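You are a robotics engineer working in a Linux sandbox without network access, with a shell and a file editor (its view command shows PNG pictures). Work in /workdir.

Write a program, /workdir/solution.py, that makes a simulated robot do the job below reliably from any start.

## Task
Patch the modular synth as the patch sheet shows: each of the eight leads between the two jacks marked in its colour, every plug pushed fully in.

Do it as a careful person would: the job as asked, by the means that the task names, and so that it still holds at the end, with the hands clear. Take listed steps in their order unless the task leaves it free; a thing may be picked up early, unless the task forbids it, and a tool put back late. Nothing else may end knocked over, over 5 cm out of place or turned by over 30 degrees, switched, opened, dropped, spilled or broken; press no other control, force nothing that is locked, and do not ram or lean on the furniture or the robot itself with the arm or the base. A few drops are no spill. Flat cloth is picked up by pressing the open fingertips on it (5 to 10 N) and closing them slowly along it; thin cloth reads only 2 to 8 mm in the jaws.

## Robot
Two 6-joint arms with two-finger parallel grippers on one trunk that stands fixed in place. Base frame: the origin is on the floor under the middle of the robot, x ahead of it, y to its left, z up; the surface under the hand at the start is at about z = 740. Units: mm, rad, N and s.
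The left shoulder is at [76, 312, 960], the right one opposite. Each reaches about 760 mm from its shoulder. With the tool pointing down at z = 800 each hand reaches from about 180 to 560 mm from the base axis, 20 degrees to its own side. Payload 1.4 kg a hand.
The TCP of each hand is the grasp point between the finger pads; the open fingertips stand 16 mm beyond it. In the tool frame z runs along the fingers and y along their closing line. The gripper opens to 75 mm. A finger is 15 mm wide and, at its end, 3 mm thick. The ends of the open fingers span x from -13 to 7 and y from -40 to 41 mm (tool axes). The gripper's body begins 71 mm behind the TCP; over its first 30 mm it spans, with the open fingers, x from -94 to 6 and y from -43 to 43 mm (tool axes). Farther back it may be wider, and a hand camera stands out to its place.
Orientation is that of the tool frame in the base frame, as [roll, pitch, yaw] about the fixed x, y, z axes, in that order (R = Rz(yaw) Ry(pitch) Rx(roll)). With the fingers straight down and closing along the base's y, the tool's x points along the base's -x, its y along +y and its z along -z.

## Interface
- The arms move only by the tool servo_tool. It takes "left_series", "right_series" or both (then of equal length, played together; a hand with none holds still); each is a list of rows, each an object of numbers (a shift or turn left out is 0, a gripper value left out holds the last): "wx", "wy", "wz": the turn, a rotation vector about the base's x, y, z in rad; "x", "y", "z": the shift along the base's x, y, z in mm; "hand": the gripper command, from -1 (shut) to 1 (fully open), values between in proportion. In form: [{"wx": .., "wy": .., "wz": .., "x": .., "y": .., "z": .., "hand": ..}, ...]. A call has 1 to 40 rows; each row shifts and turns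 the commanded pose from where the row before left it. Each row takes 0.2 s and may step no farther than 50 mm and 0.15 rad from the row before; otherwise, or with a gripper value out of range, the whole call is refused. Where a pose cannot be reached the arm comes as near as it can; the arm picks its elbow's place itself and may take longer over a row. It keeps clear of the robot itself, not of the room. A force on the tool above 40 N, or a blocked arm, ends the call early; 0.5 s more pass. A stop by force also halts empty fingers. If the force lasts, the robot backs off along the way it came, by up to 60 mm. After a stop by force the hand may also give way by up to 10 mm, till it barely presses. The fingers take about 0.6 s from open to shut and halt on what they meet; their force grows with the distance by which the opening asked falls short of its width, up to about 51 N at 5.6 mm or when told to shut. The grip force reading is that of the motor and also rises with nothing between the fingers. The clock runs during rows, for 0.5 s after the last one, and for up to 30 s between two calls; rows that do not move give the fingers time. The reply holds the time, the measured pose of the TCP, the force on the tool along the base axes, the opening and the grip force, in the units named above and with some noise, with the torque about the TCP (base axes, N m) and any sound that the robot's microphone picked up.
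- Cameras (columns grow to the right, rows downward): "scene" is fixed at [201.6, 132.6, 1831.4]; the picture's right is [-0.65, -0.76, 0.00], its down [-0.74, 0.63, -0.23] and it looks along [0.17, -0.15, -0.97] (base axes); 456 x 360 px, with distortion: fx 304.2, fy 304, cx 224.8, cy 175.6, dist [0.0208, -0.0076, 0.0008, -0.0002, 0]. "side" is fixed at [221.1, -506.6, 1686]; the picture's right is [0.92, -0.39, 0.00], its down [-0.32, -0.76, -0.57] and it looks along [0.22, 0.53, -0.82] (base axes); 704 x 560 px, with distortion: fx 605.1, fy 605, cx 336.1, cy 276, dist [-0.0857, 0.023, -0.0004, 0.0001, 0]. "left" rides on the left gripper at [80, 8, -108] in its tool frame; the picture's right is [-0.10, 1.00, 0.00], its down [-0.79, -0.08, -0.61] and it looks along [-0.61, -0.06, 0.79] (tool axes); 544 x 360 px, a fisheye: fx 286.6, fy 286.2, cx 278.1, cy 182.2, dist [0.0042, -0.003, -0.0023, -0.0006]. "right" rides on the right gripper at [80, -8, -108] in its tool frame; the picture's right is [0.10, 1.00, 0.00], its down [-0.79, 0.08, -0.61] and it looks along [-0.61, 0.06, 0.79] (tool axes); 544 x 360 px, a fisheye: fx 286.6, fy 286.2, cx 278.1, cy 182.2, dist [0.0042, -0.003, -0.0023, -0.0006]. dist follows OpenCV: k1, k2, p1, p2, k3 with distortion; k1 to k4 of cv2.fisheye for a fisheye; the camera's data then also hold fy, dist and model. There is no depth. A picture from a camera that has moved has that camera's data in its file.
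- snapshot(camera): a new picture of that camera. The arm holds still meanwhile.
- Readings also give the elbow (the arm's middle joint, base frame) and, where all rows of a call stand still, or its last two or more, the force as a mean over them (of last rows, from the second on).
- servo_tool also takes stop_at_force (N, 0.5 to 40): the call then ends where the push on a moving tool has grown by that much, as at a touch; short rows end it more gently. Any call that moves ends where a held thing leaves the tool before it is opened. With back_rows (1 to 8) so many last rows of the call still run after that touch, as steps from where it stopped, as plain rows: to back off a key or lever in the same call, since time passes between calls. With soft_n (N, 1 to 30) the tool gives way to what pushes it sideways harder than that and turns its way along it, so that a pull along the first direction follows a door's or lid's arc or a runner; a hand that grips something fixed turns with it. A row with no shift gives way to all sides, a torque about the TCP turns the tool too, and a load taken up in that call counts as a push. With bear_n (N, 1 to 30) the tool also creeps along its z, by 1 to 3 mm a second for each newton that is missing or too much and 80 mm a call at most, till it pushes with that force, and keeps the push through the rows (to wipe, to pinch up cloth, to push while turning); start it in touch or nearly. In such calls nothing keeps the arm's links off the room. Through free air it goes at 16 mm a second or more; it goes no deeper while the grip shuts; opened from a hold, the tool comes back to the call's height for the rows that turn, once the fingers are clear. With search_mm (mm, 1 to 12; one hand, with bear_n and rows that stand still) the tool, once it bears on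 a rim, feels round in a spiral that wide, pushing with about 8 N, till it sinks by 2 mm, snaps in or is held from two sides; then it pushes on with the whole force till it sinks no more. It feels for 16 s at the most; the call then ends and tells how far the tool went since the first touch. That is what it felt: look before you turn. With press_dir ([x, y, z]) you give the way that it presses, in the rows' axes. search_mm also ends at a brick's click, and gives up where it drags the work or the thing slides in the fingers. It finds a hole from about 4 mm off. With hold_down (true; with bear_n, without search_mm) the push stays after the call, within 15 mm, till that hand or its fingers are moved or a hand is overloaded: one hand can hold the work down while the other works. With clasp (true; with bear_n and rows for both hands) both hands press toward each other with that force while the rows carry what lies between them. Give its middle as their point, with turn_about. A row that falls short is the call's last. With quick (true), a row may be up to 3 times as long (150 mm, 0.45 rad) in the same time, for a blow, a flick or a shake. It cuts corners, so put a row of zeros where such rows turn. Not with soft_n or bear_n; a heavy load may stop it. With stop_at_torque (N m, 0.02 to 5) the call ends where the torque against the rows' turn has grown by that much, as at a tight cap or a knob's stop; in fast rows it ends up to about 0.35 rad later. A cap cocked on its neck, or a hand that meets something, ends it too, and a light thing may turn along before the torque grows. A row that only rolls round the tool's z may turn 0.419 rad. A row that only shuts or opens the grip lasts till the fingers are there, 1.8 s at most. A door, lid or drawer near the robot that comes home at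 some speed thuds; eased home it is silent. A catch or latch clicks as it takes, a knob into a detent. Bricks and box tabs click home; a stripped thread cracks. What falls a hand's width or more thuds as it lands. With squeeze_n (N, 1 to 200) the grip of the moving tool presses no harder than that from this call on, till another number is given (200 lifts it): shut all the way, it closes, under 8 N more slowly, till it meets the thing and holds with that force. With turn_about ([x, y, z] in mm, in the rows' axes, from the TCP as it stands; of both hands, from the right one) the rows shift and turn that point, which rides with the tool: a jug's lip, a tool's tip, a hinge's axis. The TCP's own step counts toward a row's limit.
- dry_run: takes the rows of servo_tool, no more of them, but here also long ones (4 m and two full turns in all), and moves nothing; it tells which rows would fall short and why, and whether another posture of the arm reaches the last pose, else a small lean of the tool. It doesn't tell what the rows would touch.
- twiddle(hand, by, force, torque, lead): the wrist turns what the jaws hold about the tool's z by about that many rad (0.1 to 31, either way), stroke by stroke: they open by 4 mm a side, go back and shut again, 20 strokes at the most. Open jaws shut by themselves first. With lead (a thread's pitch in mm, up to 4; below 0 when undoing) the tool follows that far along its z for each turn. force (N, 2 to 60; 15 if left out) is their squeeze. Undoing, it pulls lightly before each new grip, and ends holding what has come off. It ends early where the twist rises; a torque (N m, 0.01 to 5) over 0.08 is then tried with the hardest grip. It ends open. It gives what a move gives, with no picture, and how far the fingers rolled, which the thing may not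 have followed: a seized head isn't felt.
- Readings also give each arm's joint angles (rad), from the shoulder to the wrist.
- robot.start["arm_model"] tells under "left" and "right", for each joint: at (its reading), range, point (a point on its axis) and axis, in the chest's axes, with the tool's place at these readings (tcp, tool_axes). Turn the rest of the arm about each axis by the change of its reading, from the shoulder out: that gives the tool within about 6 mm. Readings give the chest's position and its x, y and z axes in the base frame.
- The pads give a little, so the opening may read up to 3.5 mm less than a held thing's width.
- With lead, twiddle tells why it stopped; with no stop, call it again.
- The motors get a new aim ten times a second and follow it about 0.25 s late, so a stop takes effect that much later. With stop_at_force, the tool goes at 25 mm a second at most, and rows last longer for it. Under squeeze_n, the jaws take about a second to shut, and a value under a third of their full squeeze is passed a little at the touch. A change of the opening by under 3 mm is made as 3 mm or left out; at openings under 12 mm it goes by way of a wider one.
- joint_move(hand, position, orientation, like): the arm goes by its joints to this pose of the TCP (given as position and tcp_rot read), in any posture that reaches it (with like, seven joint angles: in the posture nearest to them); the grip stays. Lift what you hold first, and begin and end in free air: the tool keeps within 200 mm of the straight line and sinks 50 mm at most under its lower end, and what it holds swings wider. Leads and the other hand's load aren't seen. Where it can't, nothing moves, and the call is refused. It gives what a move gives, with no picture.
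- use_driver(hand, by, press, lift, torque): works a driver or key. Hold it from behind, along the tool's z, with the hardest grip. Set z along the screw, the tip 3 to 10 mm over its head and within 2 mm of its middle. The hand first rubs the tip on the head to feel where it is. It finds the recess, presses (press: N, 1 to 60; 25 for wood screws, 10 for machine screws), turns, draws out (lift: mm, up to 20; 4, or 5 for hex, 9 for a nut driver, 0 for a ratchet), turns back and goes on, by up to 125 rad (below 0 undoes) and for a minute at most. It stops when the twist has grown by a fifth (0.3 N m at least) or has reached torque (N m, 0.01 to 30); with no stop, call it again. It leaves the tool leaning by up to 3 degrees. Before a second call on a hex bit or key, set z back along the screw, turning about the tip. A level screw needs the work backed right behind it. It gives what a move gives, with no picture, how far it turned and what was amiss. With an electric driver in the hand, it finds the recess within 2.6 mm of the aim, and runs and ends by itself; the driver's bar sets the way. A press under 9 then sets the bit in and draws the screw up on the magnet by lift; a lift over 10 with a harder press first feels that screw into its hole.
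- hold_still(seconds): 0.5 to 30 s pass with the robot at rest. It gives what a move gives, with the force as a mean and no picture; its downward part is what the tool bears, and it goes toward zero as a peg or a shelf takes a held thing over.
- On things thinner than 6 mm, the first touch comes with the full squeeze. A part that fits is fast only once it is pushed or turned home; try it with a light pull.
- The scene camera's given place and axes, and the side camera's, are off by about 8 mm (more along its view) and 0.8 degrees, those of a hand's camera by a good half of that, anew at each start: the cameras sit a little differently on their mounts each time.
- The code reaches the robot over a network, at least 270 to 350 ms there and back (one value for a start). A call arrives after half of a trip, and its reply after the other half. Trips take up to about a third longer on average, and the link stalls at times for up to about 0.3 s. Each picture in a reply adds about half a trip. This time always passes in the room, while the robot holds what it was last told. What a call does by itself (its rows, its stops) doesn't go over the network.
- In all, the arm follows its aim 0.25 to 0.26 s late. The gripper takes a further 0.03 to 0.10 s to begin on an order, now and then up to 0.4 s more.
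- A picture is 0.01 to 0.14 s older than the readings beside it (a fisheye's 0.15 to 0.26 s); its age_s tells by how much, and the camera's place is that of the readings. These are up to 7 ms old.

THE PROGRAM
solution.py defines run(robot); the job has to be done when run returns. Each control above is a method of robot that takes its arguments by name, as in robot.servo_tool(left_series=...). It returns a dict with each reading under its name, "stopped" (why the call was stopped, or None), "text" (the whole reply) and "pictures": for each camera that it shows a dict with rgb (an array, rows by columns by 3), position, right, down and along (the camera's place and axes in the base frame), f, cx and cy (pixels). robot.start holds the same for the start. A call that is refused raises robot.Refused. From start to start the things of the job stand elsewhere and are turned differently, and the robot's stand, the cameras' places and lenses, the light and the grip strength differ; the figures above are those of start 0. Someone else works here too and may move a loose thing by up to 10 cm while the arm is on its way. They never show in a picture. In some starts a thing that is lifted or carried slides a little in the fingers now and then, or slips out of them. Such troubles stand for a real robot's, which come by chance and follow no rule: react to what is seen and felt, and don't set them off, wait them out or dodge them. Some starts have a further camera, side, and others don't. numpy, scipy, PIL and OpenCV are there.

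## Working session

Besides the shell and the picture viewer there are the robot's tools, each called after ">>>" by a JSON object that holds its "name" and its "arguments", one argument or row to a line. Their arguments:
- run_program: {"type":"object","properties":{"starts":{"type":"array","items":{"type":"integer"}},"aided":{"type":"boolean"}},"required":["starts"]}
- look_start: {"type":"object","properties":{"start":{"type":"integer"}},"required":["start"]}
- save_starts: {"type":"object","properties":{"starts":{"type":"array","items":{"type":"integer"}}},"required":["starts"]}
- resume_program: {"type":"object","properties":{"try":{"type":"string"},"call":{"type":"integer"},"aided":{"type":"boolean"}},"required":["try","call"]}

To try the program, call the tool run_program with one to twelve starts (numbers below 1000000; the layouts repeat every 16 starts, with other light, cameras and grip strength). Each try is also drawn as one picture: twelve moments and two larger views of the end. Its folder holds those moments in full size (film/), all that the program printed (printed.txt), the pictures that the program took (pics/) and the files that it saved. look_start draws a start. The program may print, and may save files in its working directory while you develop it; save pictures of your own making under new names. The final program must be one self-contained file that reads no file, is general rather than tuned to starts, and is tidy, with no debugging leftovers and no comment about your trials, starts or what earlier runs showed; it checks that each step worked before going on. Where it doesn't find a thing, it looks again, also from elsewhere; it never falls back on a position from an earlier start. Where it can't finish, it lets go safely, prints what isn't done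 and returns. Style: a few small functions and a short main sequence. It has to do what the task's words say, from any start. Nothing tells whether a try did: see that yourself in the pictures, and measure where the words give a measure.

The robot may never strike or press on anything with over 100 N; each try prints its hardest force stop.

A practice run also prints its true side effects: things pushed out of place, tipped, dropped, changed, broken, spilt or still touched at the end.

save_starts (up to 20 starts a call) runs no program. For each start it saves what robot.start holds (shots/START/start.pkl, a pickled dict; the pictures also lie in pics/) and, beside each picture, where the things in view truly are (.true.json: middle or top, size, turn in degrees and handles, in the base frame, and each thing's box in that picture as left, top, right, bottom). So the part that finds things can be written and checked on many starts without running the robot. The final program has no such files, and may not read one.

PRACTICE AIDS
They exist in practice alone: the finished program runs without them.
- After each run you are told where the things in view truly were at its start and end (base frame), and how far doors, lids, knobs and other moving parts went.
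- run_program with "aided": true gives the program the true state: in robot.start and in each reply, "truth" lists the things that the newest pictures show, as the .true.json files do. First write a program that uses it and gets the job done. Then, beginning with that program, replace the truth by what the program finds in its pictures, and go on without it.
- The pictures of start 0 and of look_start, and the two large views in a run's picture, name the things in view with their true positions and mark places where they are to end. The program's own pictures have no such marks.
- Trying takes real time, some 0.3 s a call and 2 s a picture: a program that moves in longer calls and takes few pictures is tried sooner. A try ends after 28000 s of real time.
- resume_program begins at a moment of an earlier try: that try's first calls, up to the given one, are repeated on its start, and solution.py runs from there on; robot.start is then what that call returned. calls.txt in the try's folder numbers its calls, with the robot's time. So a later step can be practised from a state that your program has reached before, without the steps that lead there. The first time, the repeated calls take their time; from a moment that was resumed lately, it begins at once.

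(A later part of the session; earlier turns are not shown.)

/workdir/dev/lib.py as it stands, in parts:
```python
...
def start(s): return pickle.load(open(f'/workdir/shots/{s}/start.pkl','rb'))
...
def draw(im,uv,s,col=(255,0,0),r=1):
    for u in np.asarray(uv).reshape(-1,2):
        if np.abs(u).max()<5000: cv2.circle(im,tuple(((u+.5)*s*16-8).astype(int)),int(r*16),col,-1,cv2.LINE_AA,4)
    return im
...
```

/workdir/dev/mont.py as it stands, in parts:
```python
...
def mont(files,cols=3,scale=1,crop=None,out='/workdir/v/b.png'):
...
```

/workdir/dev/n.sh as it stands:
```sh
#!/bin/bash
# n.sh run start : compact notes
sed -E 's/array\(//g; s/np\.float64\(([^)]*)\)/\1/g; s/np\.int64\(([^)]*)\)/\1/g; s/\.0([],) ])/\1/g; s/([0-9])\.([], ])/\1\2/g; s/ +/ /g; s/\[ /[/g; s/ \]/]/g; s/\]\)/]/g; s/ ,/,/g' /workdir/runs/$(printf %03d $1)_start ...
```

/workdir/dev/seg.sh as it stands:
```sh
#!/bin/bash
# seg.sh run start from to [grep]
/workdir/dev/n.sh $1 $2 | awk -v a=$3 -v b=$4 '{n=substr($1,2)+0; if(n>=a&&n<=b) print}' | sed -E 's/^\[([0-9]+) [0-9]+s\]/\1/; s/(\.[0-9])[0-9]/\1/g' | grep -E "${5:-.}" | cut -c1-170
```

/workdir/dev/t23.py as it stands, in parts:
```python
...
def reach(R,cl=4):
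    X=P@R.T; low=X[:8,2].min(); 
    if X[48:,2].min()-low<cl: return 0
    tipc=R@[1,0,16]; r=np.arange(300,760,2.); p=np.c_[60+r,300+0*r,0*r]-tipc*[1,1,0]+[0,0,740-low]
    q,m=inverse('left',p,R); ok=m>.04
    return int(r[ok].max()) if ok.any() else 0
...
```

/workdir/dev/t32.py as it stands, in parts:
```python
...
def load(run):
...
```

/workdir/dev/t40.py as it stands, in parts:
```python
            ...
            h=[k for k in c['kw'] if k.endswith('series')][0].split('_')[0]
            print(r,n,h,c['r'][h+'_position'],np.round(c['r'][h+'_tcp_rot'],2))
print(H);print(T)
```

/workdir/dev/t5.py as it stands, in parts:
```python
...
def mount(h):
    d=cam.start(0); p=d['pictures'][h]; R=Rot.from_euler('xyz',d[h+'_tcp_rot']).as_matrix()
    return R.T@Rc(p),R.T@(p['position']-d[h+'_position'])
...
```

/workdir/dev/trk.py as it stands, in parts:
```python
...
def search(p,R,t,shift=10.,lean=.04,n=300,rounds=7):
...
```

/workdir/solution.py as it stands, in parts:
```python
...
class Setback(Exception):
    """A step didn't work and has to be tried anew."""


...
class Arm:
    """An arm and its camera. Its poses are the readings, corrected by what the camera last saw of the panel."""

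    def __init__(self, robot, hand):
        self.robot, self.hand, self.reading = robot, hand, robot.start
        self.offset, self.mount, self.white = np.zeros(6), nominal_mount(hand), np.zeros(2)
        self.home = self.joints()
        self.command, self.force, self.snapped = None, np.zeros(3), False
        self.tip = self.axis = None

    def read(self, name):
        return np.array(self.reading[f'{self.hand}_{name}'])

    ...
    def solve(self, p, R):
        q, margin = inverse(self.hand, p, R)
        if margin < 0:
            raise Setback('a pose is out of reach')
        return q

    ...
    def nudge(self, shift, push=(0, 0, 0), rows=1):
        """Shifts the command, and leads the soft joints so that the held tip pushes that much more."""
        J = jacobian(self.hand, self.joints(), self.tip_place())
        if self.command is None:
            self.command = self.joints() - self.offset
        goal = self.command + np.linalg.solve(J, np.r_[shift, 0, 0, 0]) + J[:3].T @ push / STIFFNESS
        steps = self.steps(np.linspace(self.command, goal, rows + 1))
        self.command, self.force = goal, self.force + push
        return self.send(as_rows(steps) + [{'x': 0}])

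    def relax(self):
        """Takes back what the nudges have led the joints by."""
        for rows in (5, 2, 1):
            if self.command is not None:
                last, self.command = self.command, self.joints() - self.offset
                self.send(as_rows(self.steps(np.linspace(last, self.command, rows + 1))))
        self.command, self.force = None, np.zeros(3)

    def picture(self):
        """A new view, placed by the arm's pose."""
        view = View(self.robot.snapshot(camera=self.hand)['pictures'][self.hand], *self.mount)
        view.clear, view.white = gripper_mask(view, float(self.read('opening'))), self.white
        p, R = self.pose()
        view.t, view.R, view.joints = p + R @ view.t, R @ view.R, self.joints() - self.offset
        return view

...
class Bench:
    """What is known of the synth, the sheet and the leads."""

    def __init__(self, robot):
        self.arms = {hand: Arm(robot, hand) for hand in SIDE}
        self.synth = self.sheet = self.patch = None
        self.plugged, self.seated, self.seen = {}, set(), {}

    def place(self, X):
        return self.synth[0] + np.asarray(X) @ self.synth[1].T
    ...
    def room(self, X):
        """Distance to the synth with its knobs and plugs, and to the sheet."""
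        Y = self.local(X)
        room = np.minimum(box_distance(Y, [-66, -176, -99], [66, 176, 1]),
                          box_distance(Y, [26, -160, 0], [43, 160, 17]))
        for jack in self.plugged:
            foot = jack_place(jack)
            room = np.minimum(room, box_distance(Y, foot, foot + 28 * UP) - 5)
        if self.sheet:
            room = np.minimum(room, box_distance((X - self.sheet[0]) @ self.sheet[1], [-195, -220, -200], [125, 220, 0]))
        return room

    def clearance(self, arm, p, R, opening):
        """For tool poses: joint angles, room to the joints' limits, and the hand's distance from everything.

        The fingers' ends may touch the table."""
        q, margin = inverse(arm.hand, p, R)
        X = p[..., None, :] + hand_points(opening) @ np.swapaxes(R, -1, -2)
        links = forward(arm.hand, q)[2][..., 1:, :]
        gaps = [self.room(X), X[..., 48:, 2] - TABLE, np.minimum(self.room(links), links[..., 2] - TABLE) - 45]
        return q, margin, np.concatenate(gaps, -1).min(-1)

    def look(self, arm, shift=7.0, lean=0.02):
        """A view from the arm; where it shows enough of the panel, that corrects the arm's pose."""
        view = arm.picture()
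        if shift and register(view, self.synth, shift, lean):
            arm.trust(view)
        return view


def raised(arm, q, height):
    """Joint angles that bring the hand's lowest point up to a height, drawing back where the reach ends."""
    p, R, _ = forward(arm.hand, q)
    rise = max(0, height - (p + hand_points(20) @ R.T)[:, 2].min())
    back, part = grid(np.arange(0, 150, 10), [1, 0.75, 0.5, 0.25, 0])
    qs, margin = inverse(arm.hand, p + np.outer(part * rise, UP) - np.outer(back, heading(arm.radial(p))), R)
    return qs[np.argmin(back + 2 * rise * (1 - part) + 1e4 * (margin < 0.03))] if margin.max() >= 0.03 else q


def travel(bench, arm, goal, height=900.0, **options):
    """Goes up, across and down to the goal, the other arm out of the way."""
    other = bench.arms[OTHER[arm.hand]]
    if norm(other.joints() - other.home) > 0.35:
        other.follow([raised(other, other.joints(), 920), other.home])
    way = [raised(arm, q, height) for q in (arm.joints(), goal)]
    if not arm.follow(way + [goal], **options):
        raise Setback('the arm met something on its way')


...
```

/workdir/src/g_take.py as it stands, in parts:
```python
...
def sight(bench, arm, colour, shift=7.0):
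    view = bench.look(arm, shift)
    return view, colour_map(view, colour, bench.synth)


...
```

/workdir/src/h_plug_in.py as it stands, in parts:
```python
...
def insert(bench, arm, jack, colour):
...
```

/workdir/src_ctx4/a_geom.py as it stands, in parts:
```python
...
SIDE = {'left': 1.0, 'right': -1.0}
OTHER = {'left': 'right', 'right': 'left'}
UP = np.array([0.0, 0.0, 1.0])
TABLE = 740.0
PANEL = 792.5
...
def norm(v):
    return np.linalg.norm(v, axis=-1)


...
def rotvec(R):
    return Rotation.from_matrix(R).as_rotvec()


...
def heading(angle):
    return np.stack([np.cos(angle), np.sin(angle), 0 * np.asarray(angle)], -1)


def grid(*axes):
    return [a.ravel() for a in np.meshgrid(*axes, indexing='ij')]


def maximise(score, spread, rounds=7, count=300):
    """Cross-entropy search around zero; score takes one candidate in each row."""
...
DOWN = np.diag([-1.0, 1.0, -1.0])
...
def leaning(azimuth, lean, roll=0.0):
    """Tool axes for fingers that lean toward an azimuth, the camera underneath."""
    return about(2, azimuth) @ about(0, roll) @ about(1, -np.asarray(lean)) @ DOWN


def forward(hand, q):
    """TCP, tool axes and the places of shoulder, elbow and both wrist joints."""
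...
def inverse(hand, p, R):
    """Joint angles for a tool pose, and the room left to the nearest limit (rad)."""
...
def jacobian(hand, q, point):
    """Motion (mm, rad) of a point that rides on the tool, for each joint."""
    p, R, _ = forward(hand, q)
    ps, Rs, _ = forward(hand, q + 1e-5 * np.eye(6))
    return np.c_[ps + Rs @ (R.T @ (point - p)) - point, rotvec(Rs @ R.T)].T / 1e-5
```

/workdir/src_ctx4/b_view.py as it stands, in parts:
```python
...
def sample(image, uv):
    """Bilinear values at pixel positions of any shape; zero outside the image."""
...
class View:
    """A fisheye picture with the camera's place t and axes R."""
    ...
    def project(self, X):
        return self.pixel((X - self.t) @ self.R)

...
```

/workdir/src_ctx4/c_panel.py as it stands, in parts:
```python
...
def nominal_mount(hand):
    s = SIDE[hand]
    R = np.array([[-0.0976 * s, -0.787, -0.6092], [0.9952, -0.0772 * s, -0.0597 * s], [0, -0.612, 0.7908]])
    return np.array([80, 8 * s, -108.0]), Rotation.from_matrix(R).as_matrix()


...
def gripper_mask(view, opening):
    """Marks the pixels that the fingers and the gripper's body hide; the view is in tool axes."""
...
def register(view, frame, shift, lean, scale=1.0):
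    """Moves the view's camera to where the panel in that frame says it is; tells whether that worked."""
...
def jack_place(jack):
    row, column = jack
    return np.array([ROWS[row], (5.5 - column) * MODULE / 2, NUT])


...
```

View /workdir/v/b.png

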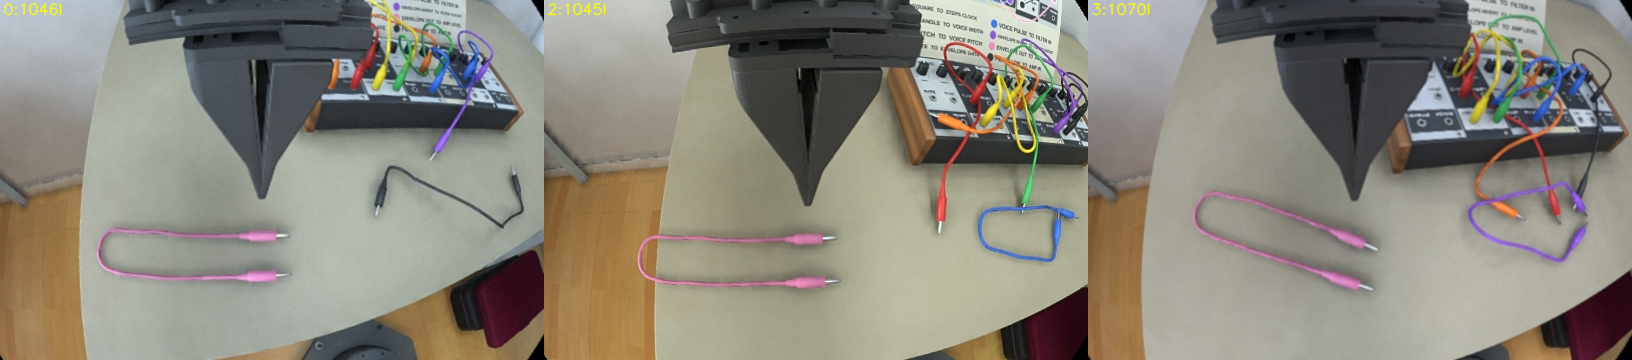

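```bash
cd /workdir/dev; cat > t44.py <<'E'
import sys,re,glob,numpy as np
run=int(sys.argv[1])
for d in sorted(glob.glob(f'/workdir/runs/{run:03d}_start*'),key=lambda d:int(d.split('start')[-1])):
    s=d.split('start')[-1]; cur=''
    for l in open(d+'/notes.txt'):
        m=re.match(r'\[(\d+) \d+s\] (\w+) ?(.*)',l)
        if not m: continue
        n,k,r=m.groups()
        if k=='take': cur=''; head=f'{s}:{n} '+r.split()[0][:3]; pk=''
        if k=='hover': pk=''
        if k=='push':
            v=[np.array(x.split(),float) for x in re.findall(r'\[([-\d\. e]+)\]',r)[:3]]
            t=re.search(r'\], (\d+)\)',r)
            pk+=f' {-v[0][2]:.1f}/{v[2][2]:.0f}'+(f'({t.group(1)})' if t else '')
        if k=='upright': cur=pk+' |'; pk=''
        if k=='regrip': pk+=' r%.0f'%np.linalg.norm(np.array(re.search(r'\[(.*?)\]',r).group(1).split(),float))
        if k=='DONE' and s in sys.argv[2:]: print(head,cur,pk,r.split()[-1][0])
E
python t44.py 21 0 1 3
```

```text
0:36 red  1.4/3(0) 4.0/5(0) 7.9/9(2) |  r4 r4 r2 4.8/4(1) 5.3/10(1) 6.2/14(1) 9.1/15(1) 13.3/22(1) T
0:105 red  1.8/4(0) 4.3/4(0) 7.9/8(0) |  r3 r1 8.6/4(2) 8.8/10(2) 10.1/15(2) 14.1/16(2) T
0:165 yel  2.2/2(3) 8.5/6(2) |  r7 r1 9.8/7(0) 13.9/8(0) T
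0:226 yel  1.1/2(5) 3.3/6(5) 5.9/8(4) |  r3 r1 5.5/5(3) 6.4/10(3) 7.9/16(2) 9.5/19(2) 10.5/23(2) 14.2/27(2) T
0:290 ora  2.4/3(4) 6.5/7(4) |  r6 r3 r0 7.1/7(4) 7.2/12(4) 7.5/16(4) 8.2/21(4) 8.7/23(4) 9.2/26(4) 16.0/26(4) T
0:499 ora  1.2/3(1) 3.5/5(1) 7.2/5(1) |  r4 r0 7.4/4(1) 8.4/11(1) 9.2/15(1) 14.0/17(1) T
0:562 gre  1.2/5(4) 4.5/7(3) 8.1/10(1) |  r5 r1 8.6/4(1) 8.9/12(1) 9.7/16(1) 12.5/17(1) 17.8/23(1) T
0:649 gre  1.3/4(1) 6.0/4(1) |  r5 r4 r2 7.2/4(3) 8.1/12(2) 9.6/15(2) 14.0/18(2) T
0:714 blu  2.4/2(2) 6.1/5(2) |  r4 r3 r1 5.8/6(2) 6.3/8(2) 7.3/14(2) 8.2/18(1) 14.2/19(1) T
0:780 blu  0.5/4(1) 3.8/4(2) 7.3/8(3) |  r9 r3 r4 7.5/1(3) 8.2/6(2) 9.4/11(3) 13.7/11(3) T
0:847 pur  2.2/2 3.9/5 6.9/7 |  r6 r2 r2 8.6/0 8.8/6 9.6/11 10.6/16 12.4/19 13.8/23 17.6/26 T
1:36 red  1.2/3(0) 4.4/5(0) 8.2/6(0) |  r5 r6 r3 6.9/3(1) 7.6/9(1) 8.4/12(1) 12.9/16(1) T
1:107 red  10.3/3(44) |  r2 r1 r2 r6 r3 F
1:161 yel  3.2/3(0) 7.3/6(0) |  r4 r1 7.4/5(0) 8.2/11(1) 9.2/16(1) 14.2/18(1) T
1:226 yel  1.9/2(6) 4.9/7(6) 5.8/13(6) |  r4 r3 r2 5.8/5(3) 5.9/9(3) 6.3/13(4) 6.5/16(4) 7.8/19(3) 8.0/23(3) 8.6/26(3) 9.0/26(3) 9.3/32(3) r12 r5 r1 6.6/0(1) 6.6/7(1) 6.7/9(1) 10.4/14(1) T
1:319 ora  1.7/3(1) 2.7/4(1) 5.1/6(1) |  r7 r3 r2 6.9/0(3) 8.6/5(3) 9.1/13(3) 9.6/15(4) 10.9/20(3) 11.4/26(3) 11.7/25(3) 12.5/29(3) 13.6/32(3) T
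1:463 gre  1.1/3(3) 1.0/8(3) 3.8/5(3) |  r7 r8 r8 5.4/6(4) 8.2/8(5) 8.2/16(5) 8.6/18(5) 9.1/23(4) 9.5/26(4) 15.5/27(3) 16.9/30(3) 19.4/34(3) r13 r7 r2 0.8/4(1) 0.9/10(1) 4.2/14(1) T
1:565 gre  1.6/4(2) 6.1/5(2) |  r6 r3 r2 3.5/2(3) 4.0/11(3) 5.0/13(3) 5.7/17(3) 6.3/21(3) 13.3/24(3) T
1:819 pur  3.0/3 5.4/6 6.8/8 |  r4 r2 r2 8.4/4 8.7/7 9.6/11 10.7/15 15.3/17 T
1:1126 pur  1.2/3 2.9/7 4.2/12 |  r4 r1 6.7/5 7.9/9 10.8/10 14.0/17 T
1:1190 bla  0.6/4 4.4/6 7.7/8 |  r4 r1 7.5/5 8.6/12 9.5/15 14.0/16 T
1:1309 bla  0.9/3 5.3/6 11.7/15 |  r4 r2 r2 4.6/3 4.6/9 4.8/12 7.8/13 T
1:1481 pin  3.7/4 10.4/9 14.4/14 |  r4 r7 r1 3.2/5 3.2/9 4.0/9 10.2/12 T
3:36 red  2.2/3(1) 6.3/5(1) |  r2 r1 7.9/7(2) 8.5/11(1) 9.1/13(2) 10.0/18(2) 14.7/18(2) T
3:111 yel  1.2/2(4) 2.9/4(4) 7.1/6(4) |  r1 8.9/5(1) 11.3/8(1) 16.4/13(1) T
3:177 yel  1.1/3(0) 4.5/6(0) 8.6/11(0) |  r4 r1 8.1/5(0) 8.3/9(0) 8.6/14(0) 9.4/19(0) 14.6/20(0) T
3:243 ora  3.5/2(2) 7.3/4(2) |  r3 r3 r3 5.4/4(1) 7.3/5(1) 12.2/8(1) T
3:308 ora  0.4/5(1) 1.4/5(1) 4.1/5(1) |  r8 r3 r2 4.5/3(15) 5.1/8(15) 5.7/10(16) 6.1/15(16) 6.2/19(16) 6.3/23(16) 6.3/25(16) 6.3/25(16) 6.3/27(16) 6.4/33(16) r9 r4 r2 F
3:395 gre  1.1/3(3) 3.5/4(3) 7.3/8(3) |  r5 r5 r1 8.2/3(1) 9.6/8(0) 11.5/12(1) 15.7/15(1) T
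3:461 gre  1.9/3(1) 4.0/6(1) 7.4/7(1) |  r4 r3 r1 7.8/1(1) 8.1/7(0) 9.1/12(1) 9.8/16(1) 14.4/17(1) T
3:546 blu  1.2/4(11) 3.1/7(11) 4.5/14(11) |  r4 r5 r2 6.2/3(13) 6.3/9(13) 6.3/11(13) 6.5/18(13) 6.5/21(12) 6.5/24(13) 6.6/26(12) 6.6/28(12) 6.6/31(12) 6.5/35(12) r10 r6 r2 2.0/5(10) 2.0/8(10) 3.0/13(10) 3.0/15(10) 3.0/20(10) 3.1/24(10) 3.1/25(10) 3.1/29(10) 3.2/33(10) F
3:680 blu  1.2/2(3) 6.2/5(4) |  r5 r4 r3 6.3/4(5) 6.3/9(5) 6.3/12(5) 6.7/16(5) 7.1/20(5) 7.2/24(5) 7.5/25(4) 7.5/27(4) 8.5/31(4) 8.9/34(4) r8 r6 r2 5.8/1(1) 6.2/7(2) 8.2/8(2) T
3:868 bla  2.5/2 4.7/7 7.8/10 |  r2 r4 r1 8.6/0 8.7/6 8.9/11 9.8/14 10.9/18 16.0/19 T
```

```bash
cd /workdir/dev; ./seg.sh 21 0 360 420 | cut -c1-150; echo; ./seg.sh 21 2 464 545 'opening|plan|held|side|push' | cut -c1-150
```

```text
360 met [166, 149]
360 found orange [([462, 12, 778], -159, 41, 0.6)] [([540, 11, 803], 1), ([463, 10, 775], 58)]
360 take orange left (0, 0)
362 met 130
364 closer [-0.2 -0.5 -0] 4.1 0.8
366 closer [-0.4 -1.4 -0.0] 2.4 0.8
368 down 1.7 -1.1 [0.8 0.5 0.6]
369 down -2.1 0.6 [-3.3 3.1 0.6]
371 opening 8.5 tip [20.4 0 24.2] slant 56 cost 2.7 way [0.7 -0.1 -0.6]
372 plan (0, 0) left az -17.2 lean 54 cost 0.5
384 held -1 0.4 0.4 [203, 203, 191] [100, 100, 101, 101]
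384 side 0.2 6 0.5 tilt 8 [([540, 11, 803], 1), ([529, 149, 833], 14)]
384 plan (0, 0) left az -17.2 lean 56 cost 2.1
386 hover [0.8 -0.1 5.2]
388 hover [0.3 0.1 2.4]
391 push 142 [-0.5 0.3 -1.1] cmd [0 0 -4.5] felt [2.5 -2.2 2.6] [([527, 151, 815], 12)]
393 push 144 [-0.6 0.4 -2.0] cmd [0 0 -9] felt [5 -1.2 4.5] [([528, 150, 814], 12)]
395 push 140 [-1.2 0.7 -3.4] cmd [0 0 -13.5] felt [6.2 -2.2 7.1] [([528, 150, 813], 12)]
401 hover [-0.8 0.7 -1.4]
403 hover [-0.1 0.5 1.5]
406 push 158 [-1.5 0.2 -0.1] cmd [0 0 -4.5] felt [0.8 -0.8 5.3] [([526, 150, 816], 13)]
408 push 148 [-2.0 -0.1 -0.0] cmd [0 0 -9] felt [-3.9 0.6 15.6] [([525, 150, 816], 13)]
414 hover [0.8 -0.1 0.1]
416 hover [-1.9 0.9 2.1]
418 hover [-0.5 -0.1 4.2]
420 hover [-1.4 0.3 2.2]

475 opening 7.9 tip [13.9 0 33.2] slant 46.5 cost 0.1 way [0.5 -0.3 -0.7]
476 plan (0, 0) left az -18.5 lean 46.5 cost 0.2
488 held -2 0.3 0.3 [217, 208, 204] [104, 107, 98, 102]
488 side -2.7 7.5 0.3 tilt 7.5 [([536, 15, 803], 0), ([514, 152, 833], 21)]
488 plan (0, 0) left az -18.5 lean 54.0 cost 1.3
499 push 183 [-0.0 1.2 0.5] cmd [0 0 -4.5] felt [1.6 -0.8 2.5] [([513, 154, 816], 14)]
501 push 196 [-0.6 1.5 0.6] cmd [0 0 -9] felt [-0.1 0.1 8.9] [([513, 154, 816], 14)]
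503 push 187 [0.1 1.0 0.4] cmd [0 0 -13.5] felt [3.4 -0.8 10.3] [([513, 154, 816], 14)]
518 push 172 [0.6 -0.8 -0.4] cmd [0 0 -4.5] felt [-0.3 0.8 3.9] [([514, 152, 815], 13)]
520 push 180 [0.3 -0.7 -0.3] cmd [0 0 -9] felt [4 -0.1 7.5] [([514, 152, 815], 13)]
522 push 176 [0.2 -0.7 -0.4] cmd [0 0 -13.5] felt [4.2 -1.4 10.4] [([514, 152, 815], 13)]
537 push 181 [-0.9 0.3 0.5] cmd [0 0 -4.5] felt [0.8 0.5 3.5] [([510, 153, 816], 7)]
539 push 168 [-2.1 0.6 0.5] cmd [0 0 -9] felt [1.3 0.6 9.9] [([510, 153, 816], 8)]
540 STOP stopped in row 3 (left hand): the held thing left the tool; the commanded pose is now the measured one
```

```bash
cd /workdir/dev; cat t32.py; echo ------; cat t31.py | head -40
```

```text
from t31 import *
import os
def surface(views, poses, tip, axis, ray, level=0.25, neutral=.4, lengths=(1,3,5,7,9,11), asides=(-2.7,-1,1,2.7)):
    depth, swing = grid(np.arange(-10, 10, 0.25), np.radians(np.arange(-27, 28, 1.5)))
    tips, axes = tip + np.outer(depth, ray), about(1, swing) @ axis
    length, aside = grid(lengths, asides)
    images = [view.rgb / view.rgb.mean() for view in views]
    out=[]
    for i, (view, (p, R)) in enumerate(zip(views[1:], poses), 1):
        window = np.ix_(*[np.clip(np.arange(-60, 60) + int(c), 0, size - 1) for c, size in zip(view.project(p + R @ tip)[::-1], view.grey.shape)])
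        change = np.min([np.abs(images[i] - np.median(images[i][window] / (earlier[window] + 1e-3)) * earlier).mean(2) for earlier in images[:i]], axis=0)
        change = np.minimum(change / level, 1) - neutral
        for finger in np.swapaxes(hand_points(9)[:64].reshape(-1, 2, 4, 3), 0, 1):
            hull = cv2.convexHull(view.project(p + finger.reshape(-1, 3) @ R.T).round().astype(np.int32))
            cv2.polylines(cv2.fillConvexPoly(change, hull, 0), [hull], True, 0, 2)
        ends, ways = p + tips @ R.T, axes @ R.T
        across = unit(np.cross(ways, ends - view.t))
        X = ends[:, None] - length[:, None] * ways[:, None] + aside[:, None] * across[:, None]
        out.append(sample(change, view.project(X)) @ np.sign(2 - np.abs(aside)) / (len(aside)/2))
    return depth,swing,tips,axes,np.mean(out,0)
def load(run):
    f=f'/tmp/cases{run}.pk'
    if not os.path.exists(f):
        C=[c for r in runs(run) for c in cases(r)]
        for c in C:
            for v in c['side']+c['own']: v.rgb=v.rgb.astype(np.uint8); v.grey=v.grey.astype(np.float16); v.clear=None; v.picture=dict(v.picture,rgb=v.rgb)
        pickle.dump(C,open(f,'wb'))
    C=pickle.load(open(f,'rb'))
    return C
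if __name__=='__main__':
  E=[]
  for c in load(21):
    if not c['T'] or not c['side'][0].met: continue
    for v in c['side']: v.rgb=v.rgb.astype(np.float32)
    p,R=c['poses'][-1]; ah=unit(R[:,2]*[1,1,0]); ray=unit(c['tip']-c['mount'][0])
    d,sw,tips,axes,S=surface(c['side'],c['poses'],c['tip'],c['axis0'],ray)
    tilt=lambda a: np.degrees(np.arcsin(-(R@a)@ah))
    o=[tilt(c['axis0'])]+[tilt(axes[(S-w*(sw/.35)**2).argmax()]) for w in (0.25,.1,0)]
    i=S.argmax(); v=c['side'][-1]; look=unit(c['hole']+[0,0,25]-v.t)
    print(c['run'],c['n'],c['colour'],np.round(o,1),'T',c['T'][-1][1],'lat %.0f'%np.degrees(R[2,1]),'q %.2f d %.1f'%(S.max(),d[i]),'dist %.0f el %.0f az %.0f'%(norm(c['hole']-v.t),np.degrees(np.arcsin(-look[2])),np.degrees(np.arccos(unit(look*[1,1,0])@ah))))
    for v in c['side']: v.rgb=None
------
from lib import *
def cases(run):
    L=Log(run)
    for k,n,kw in L.recs:
        if k!='grip': continue
        ms=[m for m in L.looks if n-11<m<=n]
        side=[L.view(m) for m in ms if L.looks[m]['hand']!=kw['hand']]; own=[L.view(m) for m in ms if L.looks[m]['hand']==kw['hand']]
        if len(own)!=3 or len(side)!=4: continue
        mount=own[0].mount; poses=[(v.t-v.R@mount[1].T@mount[0],v.R@mount[1].T) for v in own]
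        T=[t for m in ms[-2:] for t in L.truth(m,kw['colour']) if norm(np.subtract(t[0],kw['hole']+[0,0,39]))<20]
        later=[t for m in L.snaps if n<m<n+60 for t in L.truth(m,kw['colour']) if t[0][2]<811 and norm(np.subtract(t[0],kw['hole'])[:2])<15]
        yield dict(kw,side=side,own=own,mount=mount,poses=poses,T=T,later=later,n=n,run=run)
def fit(views, poses, tip, axis, ray, level=30, neutral=0.4, show=None):
    depth, swing = grid(np.arange(-10, 10, 0.25), np.radians(np.arange(-27, 28, 1.0)))
    tips, axes = tip + np.outer(depth, ray), about(1, swing) @ axis
    length, aside, weight = np.array([(s, t, w) for s in (1, 3, 5, 7, 9, 11) for t, w in ((-1, 1), (1, 1), (-2.7, -1), (2.7, -1))]
        + [(s, k*t, w) for s in (15.5,17,20,24,28,32) for t,w in ((3.5,1),(5.5,-1)) for k in (-1,1)]).T
    total = 0
    for i,(p, R) in enumerate(poses,1):
        view=views[i]
        change = np.minimum(np.min([np.abs(view.rgb - b.rgb).mean(2) for b in views[:i]],0) / level, 1)-neutral
        for finger in np.swapaxes(hand_points(9)[:64].reshape(-1,2,4,3),0,1):
            cv2.fillConvexPoly(change, cv2.convexHull((16*view.project(p+finger.reshape(-1,3)@R.T)).astype(np.int32)), 0, cv2.LINE_8, 4)
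        if show is not None: show.append(change)
        ends, ways = p + tips @ R.T, axes @ R.T
        across = unit(np.cross(ways, ends - view.t))
        X = ends[:, None] - length[:, None] * ways[:, None] + aside[:, None] * across[:, None]
        total = total + sample(change, view.project(X)) @ weight / 12 / len(poses)
    best = total.argmax()
    return tips[best], axes[best], total[best]
if __name__=='__main__':
  ims=[]
  for run in sys.argv[1:]:
    for c in cases(run):
        p,R=c['poses'][-1]; ah=unit(R[:,2]*[1,1,0]); ray=unit(c['tip']-c['mount'][0]); sh=[]
        out=[]
        for name,(tip,axis,q) in (('prior',(c['tip'],c['axis0'],0)),('old',held_plug(c['side'],c['poses'],c['tip'],c['axis0'],ray)),('new',fit(c['side'],c['poses'],c['tip'],c['axis0'],ray,show=sh))):
            cen=p+R@(tip-23*axis)-c['hole']
            e=cen-(np.array(c['T'][-1][0])-np.r_[np.mean([t[0] for t in c['later']],0)[:2],794.]) if c['T'] and c['later'] else np.full(3,np.nan)
            out.append(f"{name} d{(tip-c['tip'])@ray:5.1f} tilt{np.degrees(-(R@axis)@ah):5.1f} err{e@ah:5.1f},{e[2]:4.1f} q{q:4.2f}")
```

```bash
cd /workdir/dev; cat > t45.py <<'E'
from t32 import *
ims=[]
for c in load(21):
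    if (c['run'],c['colour'],c['hand']) not in [('21:0','orange','left'),('21:2','orange','left'),('21:3','blue','right'),('21:1','black','right'),('21:0','yellow','left'),('21:2','yellow','right'),('21:3','green','left')]: continue
    v=c['side'][-1]; p,R=c['poses'][-1]
    X=p+(c['tip']-np.outer([0,14,34,46],c['axis0']))@R.T
    uv=v.project(X); m=uv[2].astype(int); S=5
    im=big(v.rgb,S); draw(im,uv,S,(0,255,255),1.5)
    im=np.pad(im,((200,200),(200,200),(0,0)))[m[1]*S+200-170:m[1]*S+200+170,m[0]*S+200-130:m[0]*S+200+130][::-1,::-1].copy()
    cv2.putText(im,f"{c['run']} {c['n']} {c['T'][-1][1] if c['T'] else ''}",(3,14),0,.5,(255,255,0)); ims.append(im)
mont(ims[:12],6,1)
E
python t45.py
```

```text
(no output)
```

View /workdir/v/b.png

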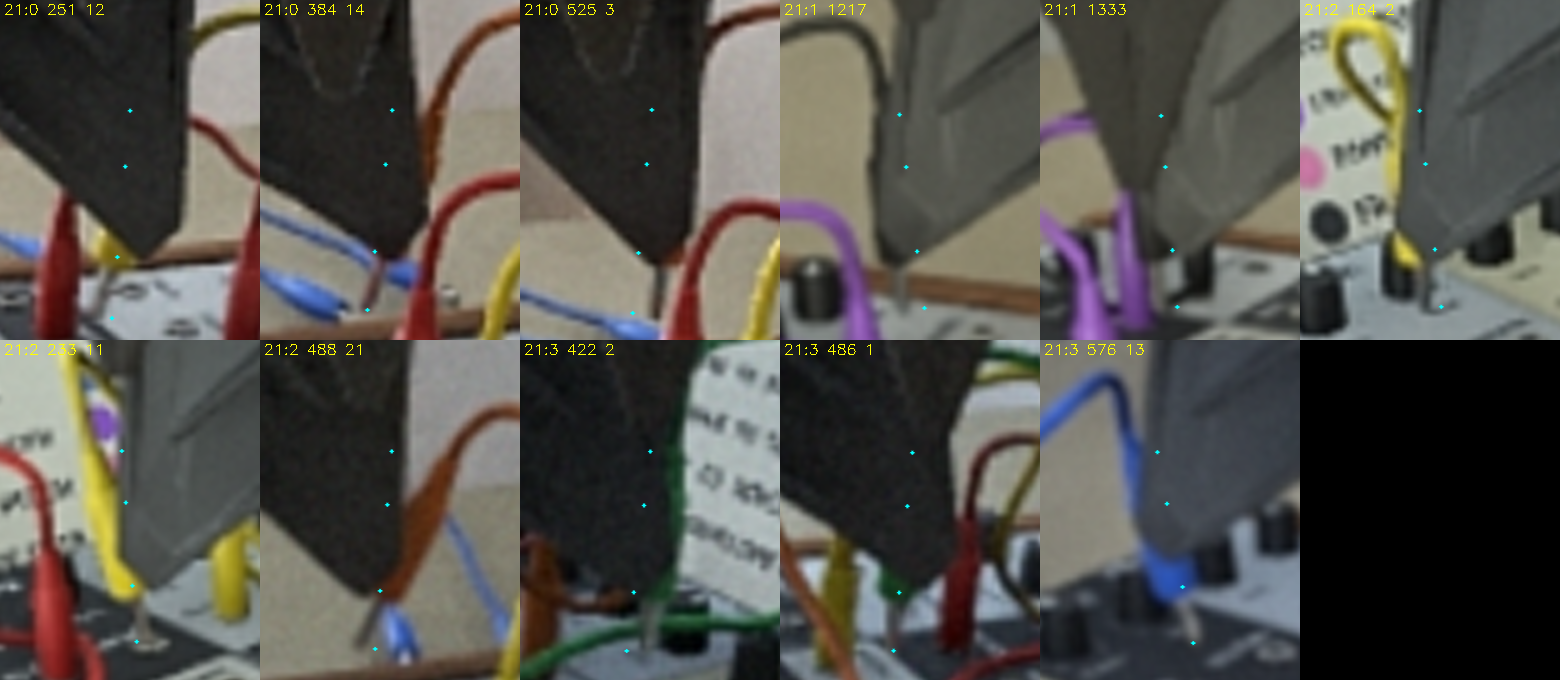

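```bash
cd /workdir; rm -rf src_ctx5; cp -r src src_ctx5; cat > src/e_arm.py <<'E'

# ---------------------------------------------------------------- moving an arm

STIFFNESS = np.array([280, 280, 350, 11.5, 11.5, 11.5]) * 1000.0


class Setback(Exception):
    """A step didn't work and has to be tried anew."""


def as_rows(steps):
    return [dict(zip(('x', 'y', 'z', 'wx', 'wy', 'wz'), map(float, step))) for step in steps]


def hand_points(opening):
    """Points on the fingers (eight at each height, from the ends up), the gripper's body and the camera."""
    z = np.array([16, 10, 4, -3, -11, -20, -30, -40, -52, -64.0])
    back = np.interp(-z, [-16, 0, 30, 64], [-4.5, -19, -37, -64])
    thick = np.interp(-z, [-16, 0, 20, 40, 64], [3, 6, 12, 21, 28])
    fingers = [(x, s * (opening / 2 + y), zi) for zi, b, t in zip(z, back, thick)
               for s in (1, -1) for x, y in ((7, 0), (7, t), (b, 0), (b, 0.7 * t))]
    body = np.stack(grid(np.linspace(6, -97, 6), [-47, -16, 16, 47], [-69, -93, -117, -141]), 1)
    body = body[(np.abs(body - [-45, 0, -120]) > 45).any(1)]
    camera = np.stack(grid([62, 98], [-26, 26], [-92, -128]), 1)
    return np.r_[fingers, body, camera]


def carried(p, R, X):
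    """Where points given in tool axes are, for each tool pose."""
    return p[..., None, :] + X @ np.swapaxes(R, -1, -2)


class Arm:
    """An arm and its camera. Its poses are the readings, corrected by what the camera last saw of the panel."""

    def __init__(self, robot, hand):
        self.robot, self.hand, self.reading = robot, hand, robot.start
        self.offset, self.mount, self.white = np.zeros(6), nominal_mount(hand), np.zeros(2)
        self.parked = inverse(hand, np.array([260, 460 * SIDE[hand], 977]), DOWN)[0]
        self.command, self.force, self.snapped = None, np.zeros(3), False
        self.tip = self.axis = None

    def read(self, name):
        return np.array(self.reading[f'{self.hand}_{name}'])

    def joints(self):
        R = Rotation.from_euler('xyz', self.read('tcp_rot')).as_matrix()
        return inverse(self.hand, self.read('position'), R)[0] + self.offset

    def pose(self):
        return forward(self.hand, self.joints())[:2]

    def radial(self, point):
        return np.arctan2(point[..., 1] - 300 * SIDE[self.hand], point[..., 0] - 60)

    def slant(self):
        return np.arctan2(self.axis[0], self.axis[2])

    def tip_place(self):
        p, R = self.pose()
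        return p + R @ self.tip

    def holds_plug(self):
        return 7 < self.read('opening') < 10

    def outline(self, q):
        """Balls that fill the hand and the forearm: middles and radii."""
        p, R, links = forward(self.hand, q)
        hand = carried(p, R, hand_points(10)[::5])
        forearm = np.linspace(links[..., 1, :], links[..., 2, :], 4, axis=-2)
        return np.concatenate([hand, forearm, links[..., 3:, :]], -2), np.repeat([12, 50], [hand.shape[-2], 5])

    def steps(self, path):
        p, R, _ = forward(self.hand, path)
        return np.c_[np.diff(p, axis=0), rotvec(R[1:] @ R[:-1].transpose(0, 2, 1))]

    def send(self, rows):
        try:
            self.reading = self.robot.servo_tool(**{self.hand + '_series': rows})
        except self.robot.Refused:
            raise Setback('a move was refused')
        self.snapped |= 'snap' in str(self.reading.get('heard'))
        if self.reading['stopped']:
            self.command = None
            raise Setback('a move was stopped')

    def follow(self, goals, step=35.0, opening=None, still=0):
        """Moves through these joint angles."""
        path = [self.joints()]
        for goal in goals:
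            steps = self.steps(np.linspace(path[-1], goal, 21) - self.offset)
            count = np.ceil(20 * max(norm(steps[:, :3]).max() / step, norm(steps[:, 3:]).max() / 0.13, 0.01))
            path += list(np.linspace(path[-1], goal, int(count) + 1)[1:])
        self.command, self.force = None, np.zeros(3)
        rows = as_rows(self.steps(np.array(path + [path[-1]] * still) - self.offset))
        if opening is not None:
            rows[0]['hand'] = opening / 37.5 - 1
        for i in range(0, len(rows), 40):
            self.send(rows[i:i + 40])

    def solve(self, p, R):
        q, margin = inverse(self.hand, p, R)
        if margin < 0:
            raise Setback('a pose is out of reach')
        return q

    def move(self, p, R, **options):
        self.follow([self.solve(p, R)], **options)

    def shift(self, by, **options):
        """Moves by this much, or by as large a part of it as is within reach."""
        p, R = self.pose()
        q, margin = inverse(self.hand, p + np.outer([1, 0.75, 0.5, 0.25, 0], by), R)
        self.follow([q[np.argmax(margin > 0)]], **options)

    def grip(self, opening):
        self.send([{'hand': opening / 37.5 - 1}])

    def nudge(self, shift, push=(0, 0, 0), spin=0.0):
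        """Shifts the command, and leads the soft joints so that the held tip pushes that much more."""
        J = jacobian(self.hand, self.joints(), self.tip_place())
        if self.command is None:
            self.command = self.joints() - self.offset
        goal = self.command + np.linalg.solve(J, np.r_[shift, 0, 0, spin]) + J[:3].T @ push / STIFFNESS
        steps = self.steps(np.linspace(self.command, goal, 3))
        self.command, self.force = goal, self.force + push
        self.send(as_rows(steps) + [{'x': 0}])

    def relax(self):
        """Takes back what the nudges have led the joints by."""
        for rows in (5, 2, 1):
            if self.command is not None:
                last, self.command = self.command, self.joints() - self.offset
                self.send(as_rows(self.steps(np.linspace(last, self.command, rows + 1))))
        self.command, self.force = None, np.zeros(3)

    def eye(self, picture, opening):
        """A view in tool axes."""
        view = View(picture, *self.mount)
        view.clear, view.white = gripper_mask(view, opening), self.white
        return view

    def picture(self):
        """A new view, placed by the arm's pose."""
        view = self.eye(self.robot.snapshot(camera=self.hand)['pictures'][self.hand], float(self.read('opening')))
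        p, R = self.pose()
        view.t, view.R, view.joints = p + R @ view.t, R @ view.R, self.joints() - self.offset
        return view

    def tool_of(self, view):
        R = view.R @ self.mount[1].T
        return view.t - R @ self.mount[0], R

    def trust(self, view):
        self.offset = inverse(self.hand, *self.tool_of(view))[0] - view.joints


# ---------------------------------------------------------------- the bench and the room it leaves

TRUNK_FRONT = 110.0


def box_distance(X, low, high):
    beyond = np.maximum(np.subtract(low, X), X - high)
    return norm(np.maximum(beyond, 0)) + np.minimum(beyond.max(-1), 0)


class Bench:
    """What is known of the synth, the sheet and the leads."""

    def __init__(self, robot):
        self.arms = {hand: Arm(robot, hand) for hand in SIDE}
        self.synth = self.sheet = self.table = None
        self.patch, self.seen = {}, {}
        self.plugged, self.seated = set(), set()

    def place(self, X):
        return self.synth[0] + np.asarray(X) @ self.synth[1].T

    def local(self, X):
        return (X - self.synth[0]) @ self.synth[1]

    def jack(self, jack):
        return self.place(jack_place(jack))

    def open_jacks(self, colour):
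        return [jack for jack in self.patch[colour] if jack not in self.plugged]

    def before_synth(self, y, distance):
        """The point on the table that lies so far before the synth's front wall, at that y of the synth's."""
        return self.place([-65 - distance, y, TABLE - PANEL])

    def room(self, X):
        """Distance to the synth with its knobs and plugs, and to the sheet."""
        Y = self.local(X)
        room = np.minimum(box_distance(Y, [-66, -176, -99], [66, 176, 1]),
                          box_distance(Y, [26, -160, 0], [43, 160, 17]))
        near = room < 90
        for jack in self.plugged:
            foot = jack_place(jack)
            room[near] = np.minimum(room[near], box_distance(Y[near], foot, foot + 28 * UP) - 5)
        if self.sheet:
            Y = (X - self.sheet[0]) @ self.sheet[1]
            room = np.minimum(room, box_distance(Y, [-195, -220, -200], [125, 220, 0]))
        return room

    def clearance(self, arm, p, R, opening, touch=0.0):
        """For tool poses: joint angles, room to the joints' limits, and the hand's distance from everything.

        The fingers' ends may touch the table, and come nearer to the synth than the rest by touch."""
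        q, margin = inverse(arm.hand, p, R)
        X = carried(p, R, hand_points(opening))
        links = forward(arm.hand, q)[2][..., 1:, :]
        gaps = [self.room(X) + touch * (np.arange(X.shape[-2]) < 48), X[..., 48:, 2] - TABLE,
                X[..., 0] - TRUNK_FRONT, np.minimum(self.room(links), links[..., 2] - TABLE) - 45]
        return q, margin, np.concatenate(gaps, -1).min(-1)

    def look(self, arm, shift=7.0):
        """A view from the arm; where it shows enough of the panel, that corrects the arm's pose."""
        view = arm.picture()
        if shift and register(view, self.synth, shift, 0.02):
            arm.trust(view)
        return view


def raised(arm, q, height):
    """Joint angles that bring the hand's lowest point up to a height, drawing back where the reach ends."""
    p, R, _ = forward(arm.hand, q)
    rise = max(0, height - carried(p, R, hand_points(20))[:, 2].min())
    back, part = grid(np.arange(0, 150, 10), [1, 0.75, 0.5, 0.25, 0])
    qs, margin = inverse(arm.hand, p + np.outer(part * rise, UP) - np.outer(back, heading(arm.radial(p))), R)
    return qs[np.argmin(back + 2 * rise * (1 - part) + 1e4 * (margin < 0.03))] if margin.max() >= 0.03 else q


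def park(arm):
    if norm(arm.joints() - arm.parked) > 0.25:
        arm.follow([raised(arm, arm.joints(), 930), arm.parked])


def travel(bench, arm, goal, **options):
    """Goes up, across and down to the goal, the other arm out of the way."""
    park(bench.arms[OTHER[arm.hand]])
    arm.follow([raised(arm, arm.joints(), 910), raised(arm, goal, 910), goal], **options)


def around(point, x, y, z=0):
    return point + np.stack(grid([-x, 0, x], [-y, 0, y], np.unique([-z, z])), 1)


def viewpoint(bench, arm, targets, offset, beside=None):
    """Joint angles that put the camera at about that offset from the targets, with them and the panel in sight."""
    eye, middle = arm.eye(arm.robot.start['pictures'][arm.hand], 0), targets.mean(0)
    free = np.minimum(cv2.distanceTransform(eye.clear.astype(np.uint8), cv2.DIST_L2, 3) / 30, 1)
    marks = bench.place(np.stack(grid([-55, -28, 20], np.arange(-150, 151, 30), [0]), 1))

    def poses(x):
        R = leaning(arm.radial(middle) + x[..., 3], 0.45 + x[..., 4])
        return middle + offset + norm(offset) * x[..., :3] - R @ arm.mount[0], R

    def score(x):
        p, R = poses(x)
        q, margin, gap = bench.clearance(arm, p, R, 10)
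        if beside is not None:
            balls, radii = arm.outline(q)
            gap = np.minimum(gap, (norm(balls[:, :, None] - beside[0]) - radii[:, None] - beside[1]).min((1, 2)))
        seen, panel = (sample(free, eye.project((X - p[:, None]) @ R)) for X in (targets, marks))
        return (6 * seen.mean(1) + 2 * np.minimum((panel > 0.2).mean(1), 0.7) - 8 * norm(x[:, :3]) ** 2
                - 0.2 * x[:, 3] ** 2 - 30 * np.maximum(0.12 - margin, 0)
                - 0.2 * np.maximum(40 - gap, 0) - 0.05 * np.maximum(830 - p[:, 2], 0))

    return arm.solve(*poses(maximise(score, [0.15, 0.15, 0.15, 0.5, 0.4], 8, 200)[0]))
E
python - <<'E'
import sys; sys.path.insert(0,'/workdir/dev')
from ed import *
print(open('/workdir/dev/ed.py').read())
E
cd dev; python t32.py 2>&1 | cut -c1-120 | head -30
```

```text
def sub(f,a,b):
    f='/workdir/src/'+f; s=open(f).read(); assert s.count(a)==1,(f,a,s.count(a)); open(f,'w').write(s.replace(a,b))
def cut(f,a,b,new):
    f='/workdir/src/'+f; s=open(f).read(); i=s.index(a); j=s.index(b,i) if b else len(s); open(f,'w').write(s[:i]+new+s[j:])

21:0 63 red [-0.2  1.3  1.3  4.3] T 1 lat -0 q 0.56 d 2.8 dist 320 el 19 az 74
21:0 130 red [-0.3  1.2  1.2  1.2] T 1 lat 0 q 0.48 d 4.0 dist 327 el 23 az 83
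21:0 191 yellow [0.2 0.2 0.2 0.2] T 4 lat 0 q 0.44 d 5.8 dist 329 el 23 az 74
21:0 251 yellow [ 0.1  7.6 10.6 10.6] T 12 lat -0 q 0.51 d -3.2 dist 318 el 20 az 77
21:0 317 orange [-0.1 -1.6 -1.6 -4.6] T 3 lat 0 q 0.42 d 2.5 dist 330 el 22 az 77
21:0 384 orange [ 2.1  8.1 11.1 12.6] T 14 lat 0 q 0.62 d -0.2 dist 322 el 24 az 75
21:0 525 orange [0.3 3.3 3.3 3.3] T 3 lat -0 q 0.73 d 5.2 dist 327 el 18 az 75
21:0 588 green [2.1 5.1 5.1 9.6] T 3 lat -0 q 0.52 d 4.2 dist 330 el 24 az 76
21:0 674 green [-0.3  1.2  2.7  2.7] T 1 lat -0 q 0.30 d -1.5 dist 325 el 24 az 77
21:0 741 blue [0. 0. 0. 3.] T 2 lat 0 q 0.52 d 1.8 dist 330 el 25 az 76
21:0 805 blue [ 0.2  1.7  4.7 22.7] T 0 lat -0 q 0.31 d -7.8 dist 330 el 23 az 78
21:1 67 red [0.7 0.7 0.7 2.2] T 1 lat -0 q 0.56 d 3.0 dist 330 el 23 az 75
21:1 131 red [ -0.2  -0.2  -3.2 -27.2] T 41 lat -0 q 0.13 d 5.5 dist 316 el 21 az 76
21:1 189 yellow [0.5 3.5 3.5 3.5] T 1 lat -0 q 0.32 d 3.5 dist 334 el 24 az 74
21:1 252 yellow [2.5 2.5 4.  4. ] T 7 lat 0 q 0.62 d 0.0 dist 331 el 22 az 78
21:1 345 orange [-0.3 -0.3 -0.3 -0.3] T 1 lat -0 q 0.50 d 4.2 dist 333 el 20 az 77
21:1 493 green [1.9 3.4 3.4 4.9] T 2 lat -0 q 0.44 d 2.8 dist 335 el 23 az 76
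21:1 591 green [6.1 3.1 3.1 3.1] T 1 lat 0 q 0.49 d 3.0 dist 332 el 28 az 81
21:1 746 blue [  0.7   0.7  -2.3 -15.8] T 9 lat 2 q 0.16 d -7.2 dist 327 el 23 az 73
21:2 63 red [1.3 1.3 1.3 1.3] T 1 lat -0 q 0.37 d 4.0 dist 325 el 22 az 77
21:2 164 yellow [ 2.2  6.7  8.2 11.2] T 2 lat 0 q 0.49 d 3.0 dist 323 el 26 az 77
21:2 233 yellow [-0.1  7.4  8.9 11.9] T 11 lat -0 q 0.54 d -2.5 dist 335 el 24 az 78
21:2 363 orange [1.9 3.4 6.4 6.4] T 2 lat -0 q 0.53 d 3.5 dist 322 el 25 az 74
21:2 488 orange [-0.1  7.4 10.4 17.9] T 21 lat -0 q 0.41 d -3.8 dist 329 el 22 az 76
21:2 600 green [2.3 2.3 2.3 2.3] T 1 lat 0 q 0.38 d 3.8 dist 329 el 23 az 77
21:3 63 red [1.8 1.8 1.8 1.8] T 1 lat -0 q 0.63 d 4.2 dist 331 el 16 az 74
21:3 140 yellow [ 3.8  0.8  0.8 -2.2] T 3 lat -1 q 0.29 d 5.8 dist 330 el 23 az 73
21:3 202 yellow [-0.2 -1.7 -1.7 -1.7] T 2 lat -0 q 0.57 d 3.2 dist 329 el 21 az 75
21:3 272 orange [1.9 1.9 0.4 0.4] T 2 lat 0 q 0.45 d 3.2 dist 328 el 23 az 77
21:3 331 orange [-0.4 -0.4 -0.4 -0.4] T 1 lat 0 q 0.71 d -0.5 dist 332 el 22 az 73
```

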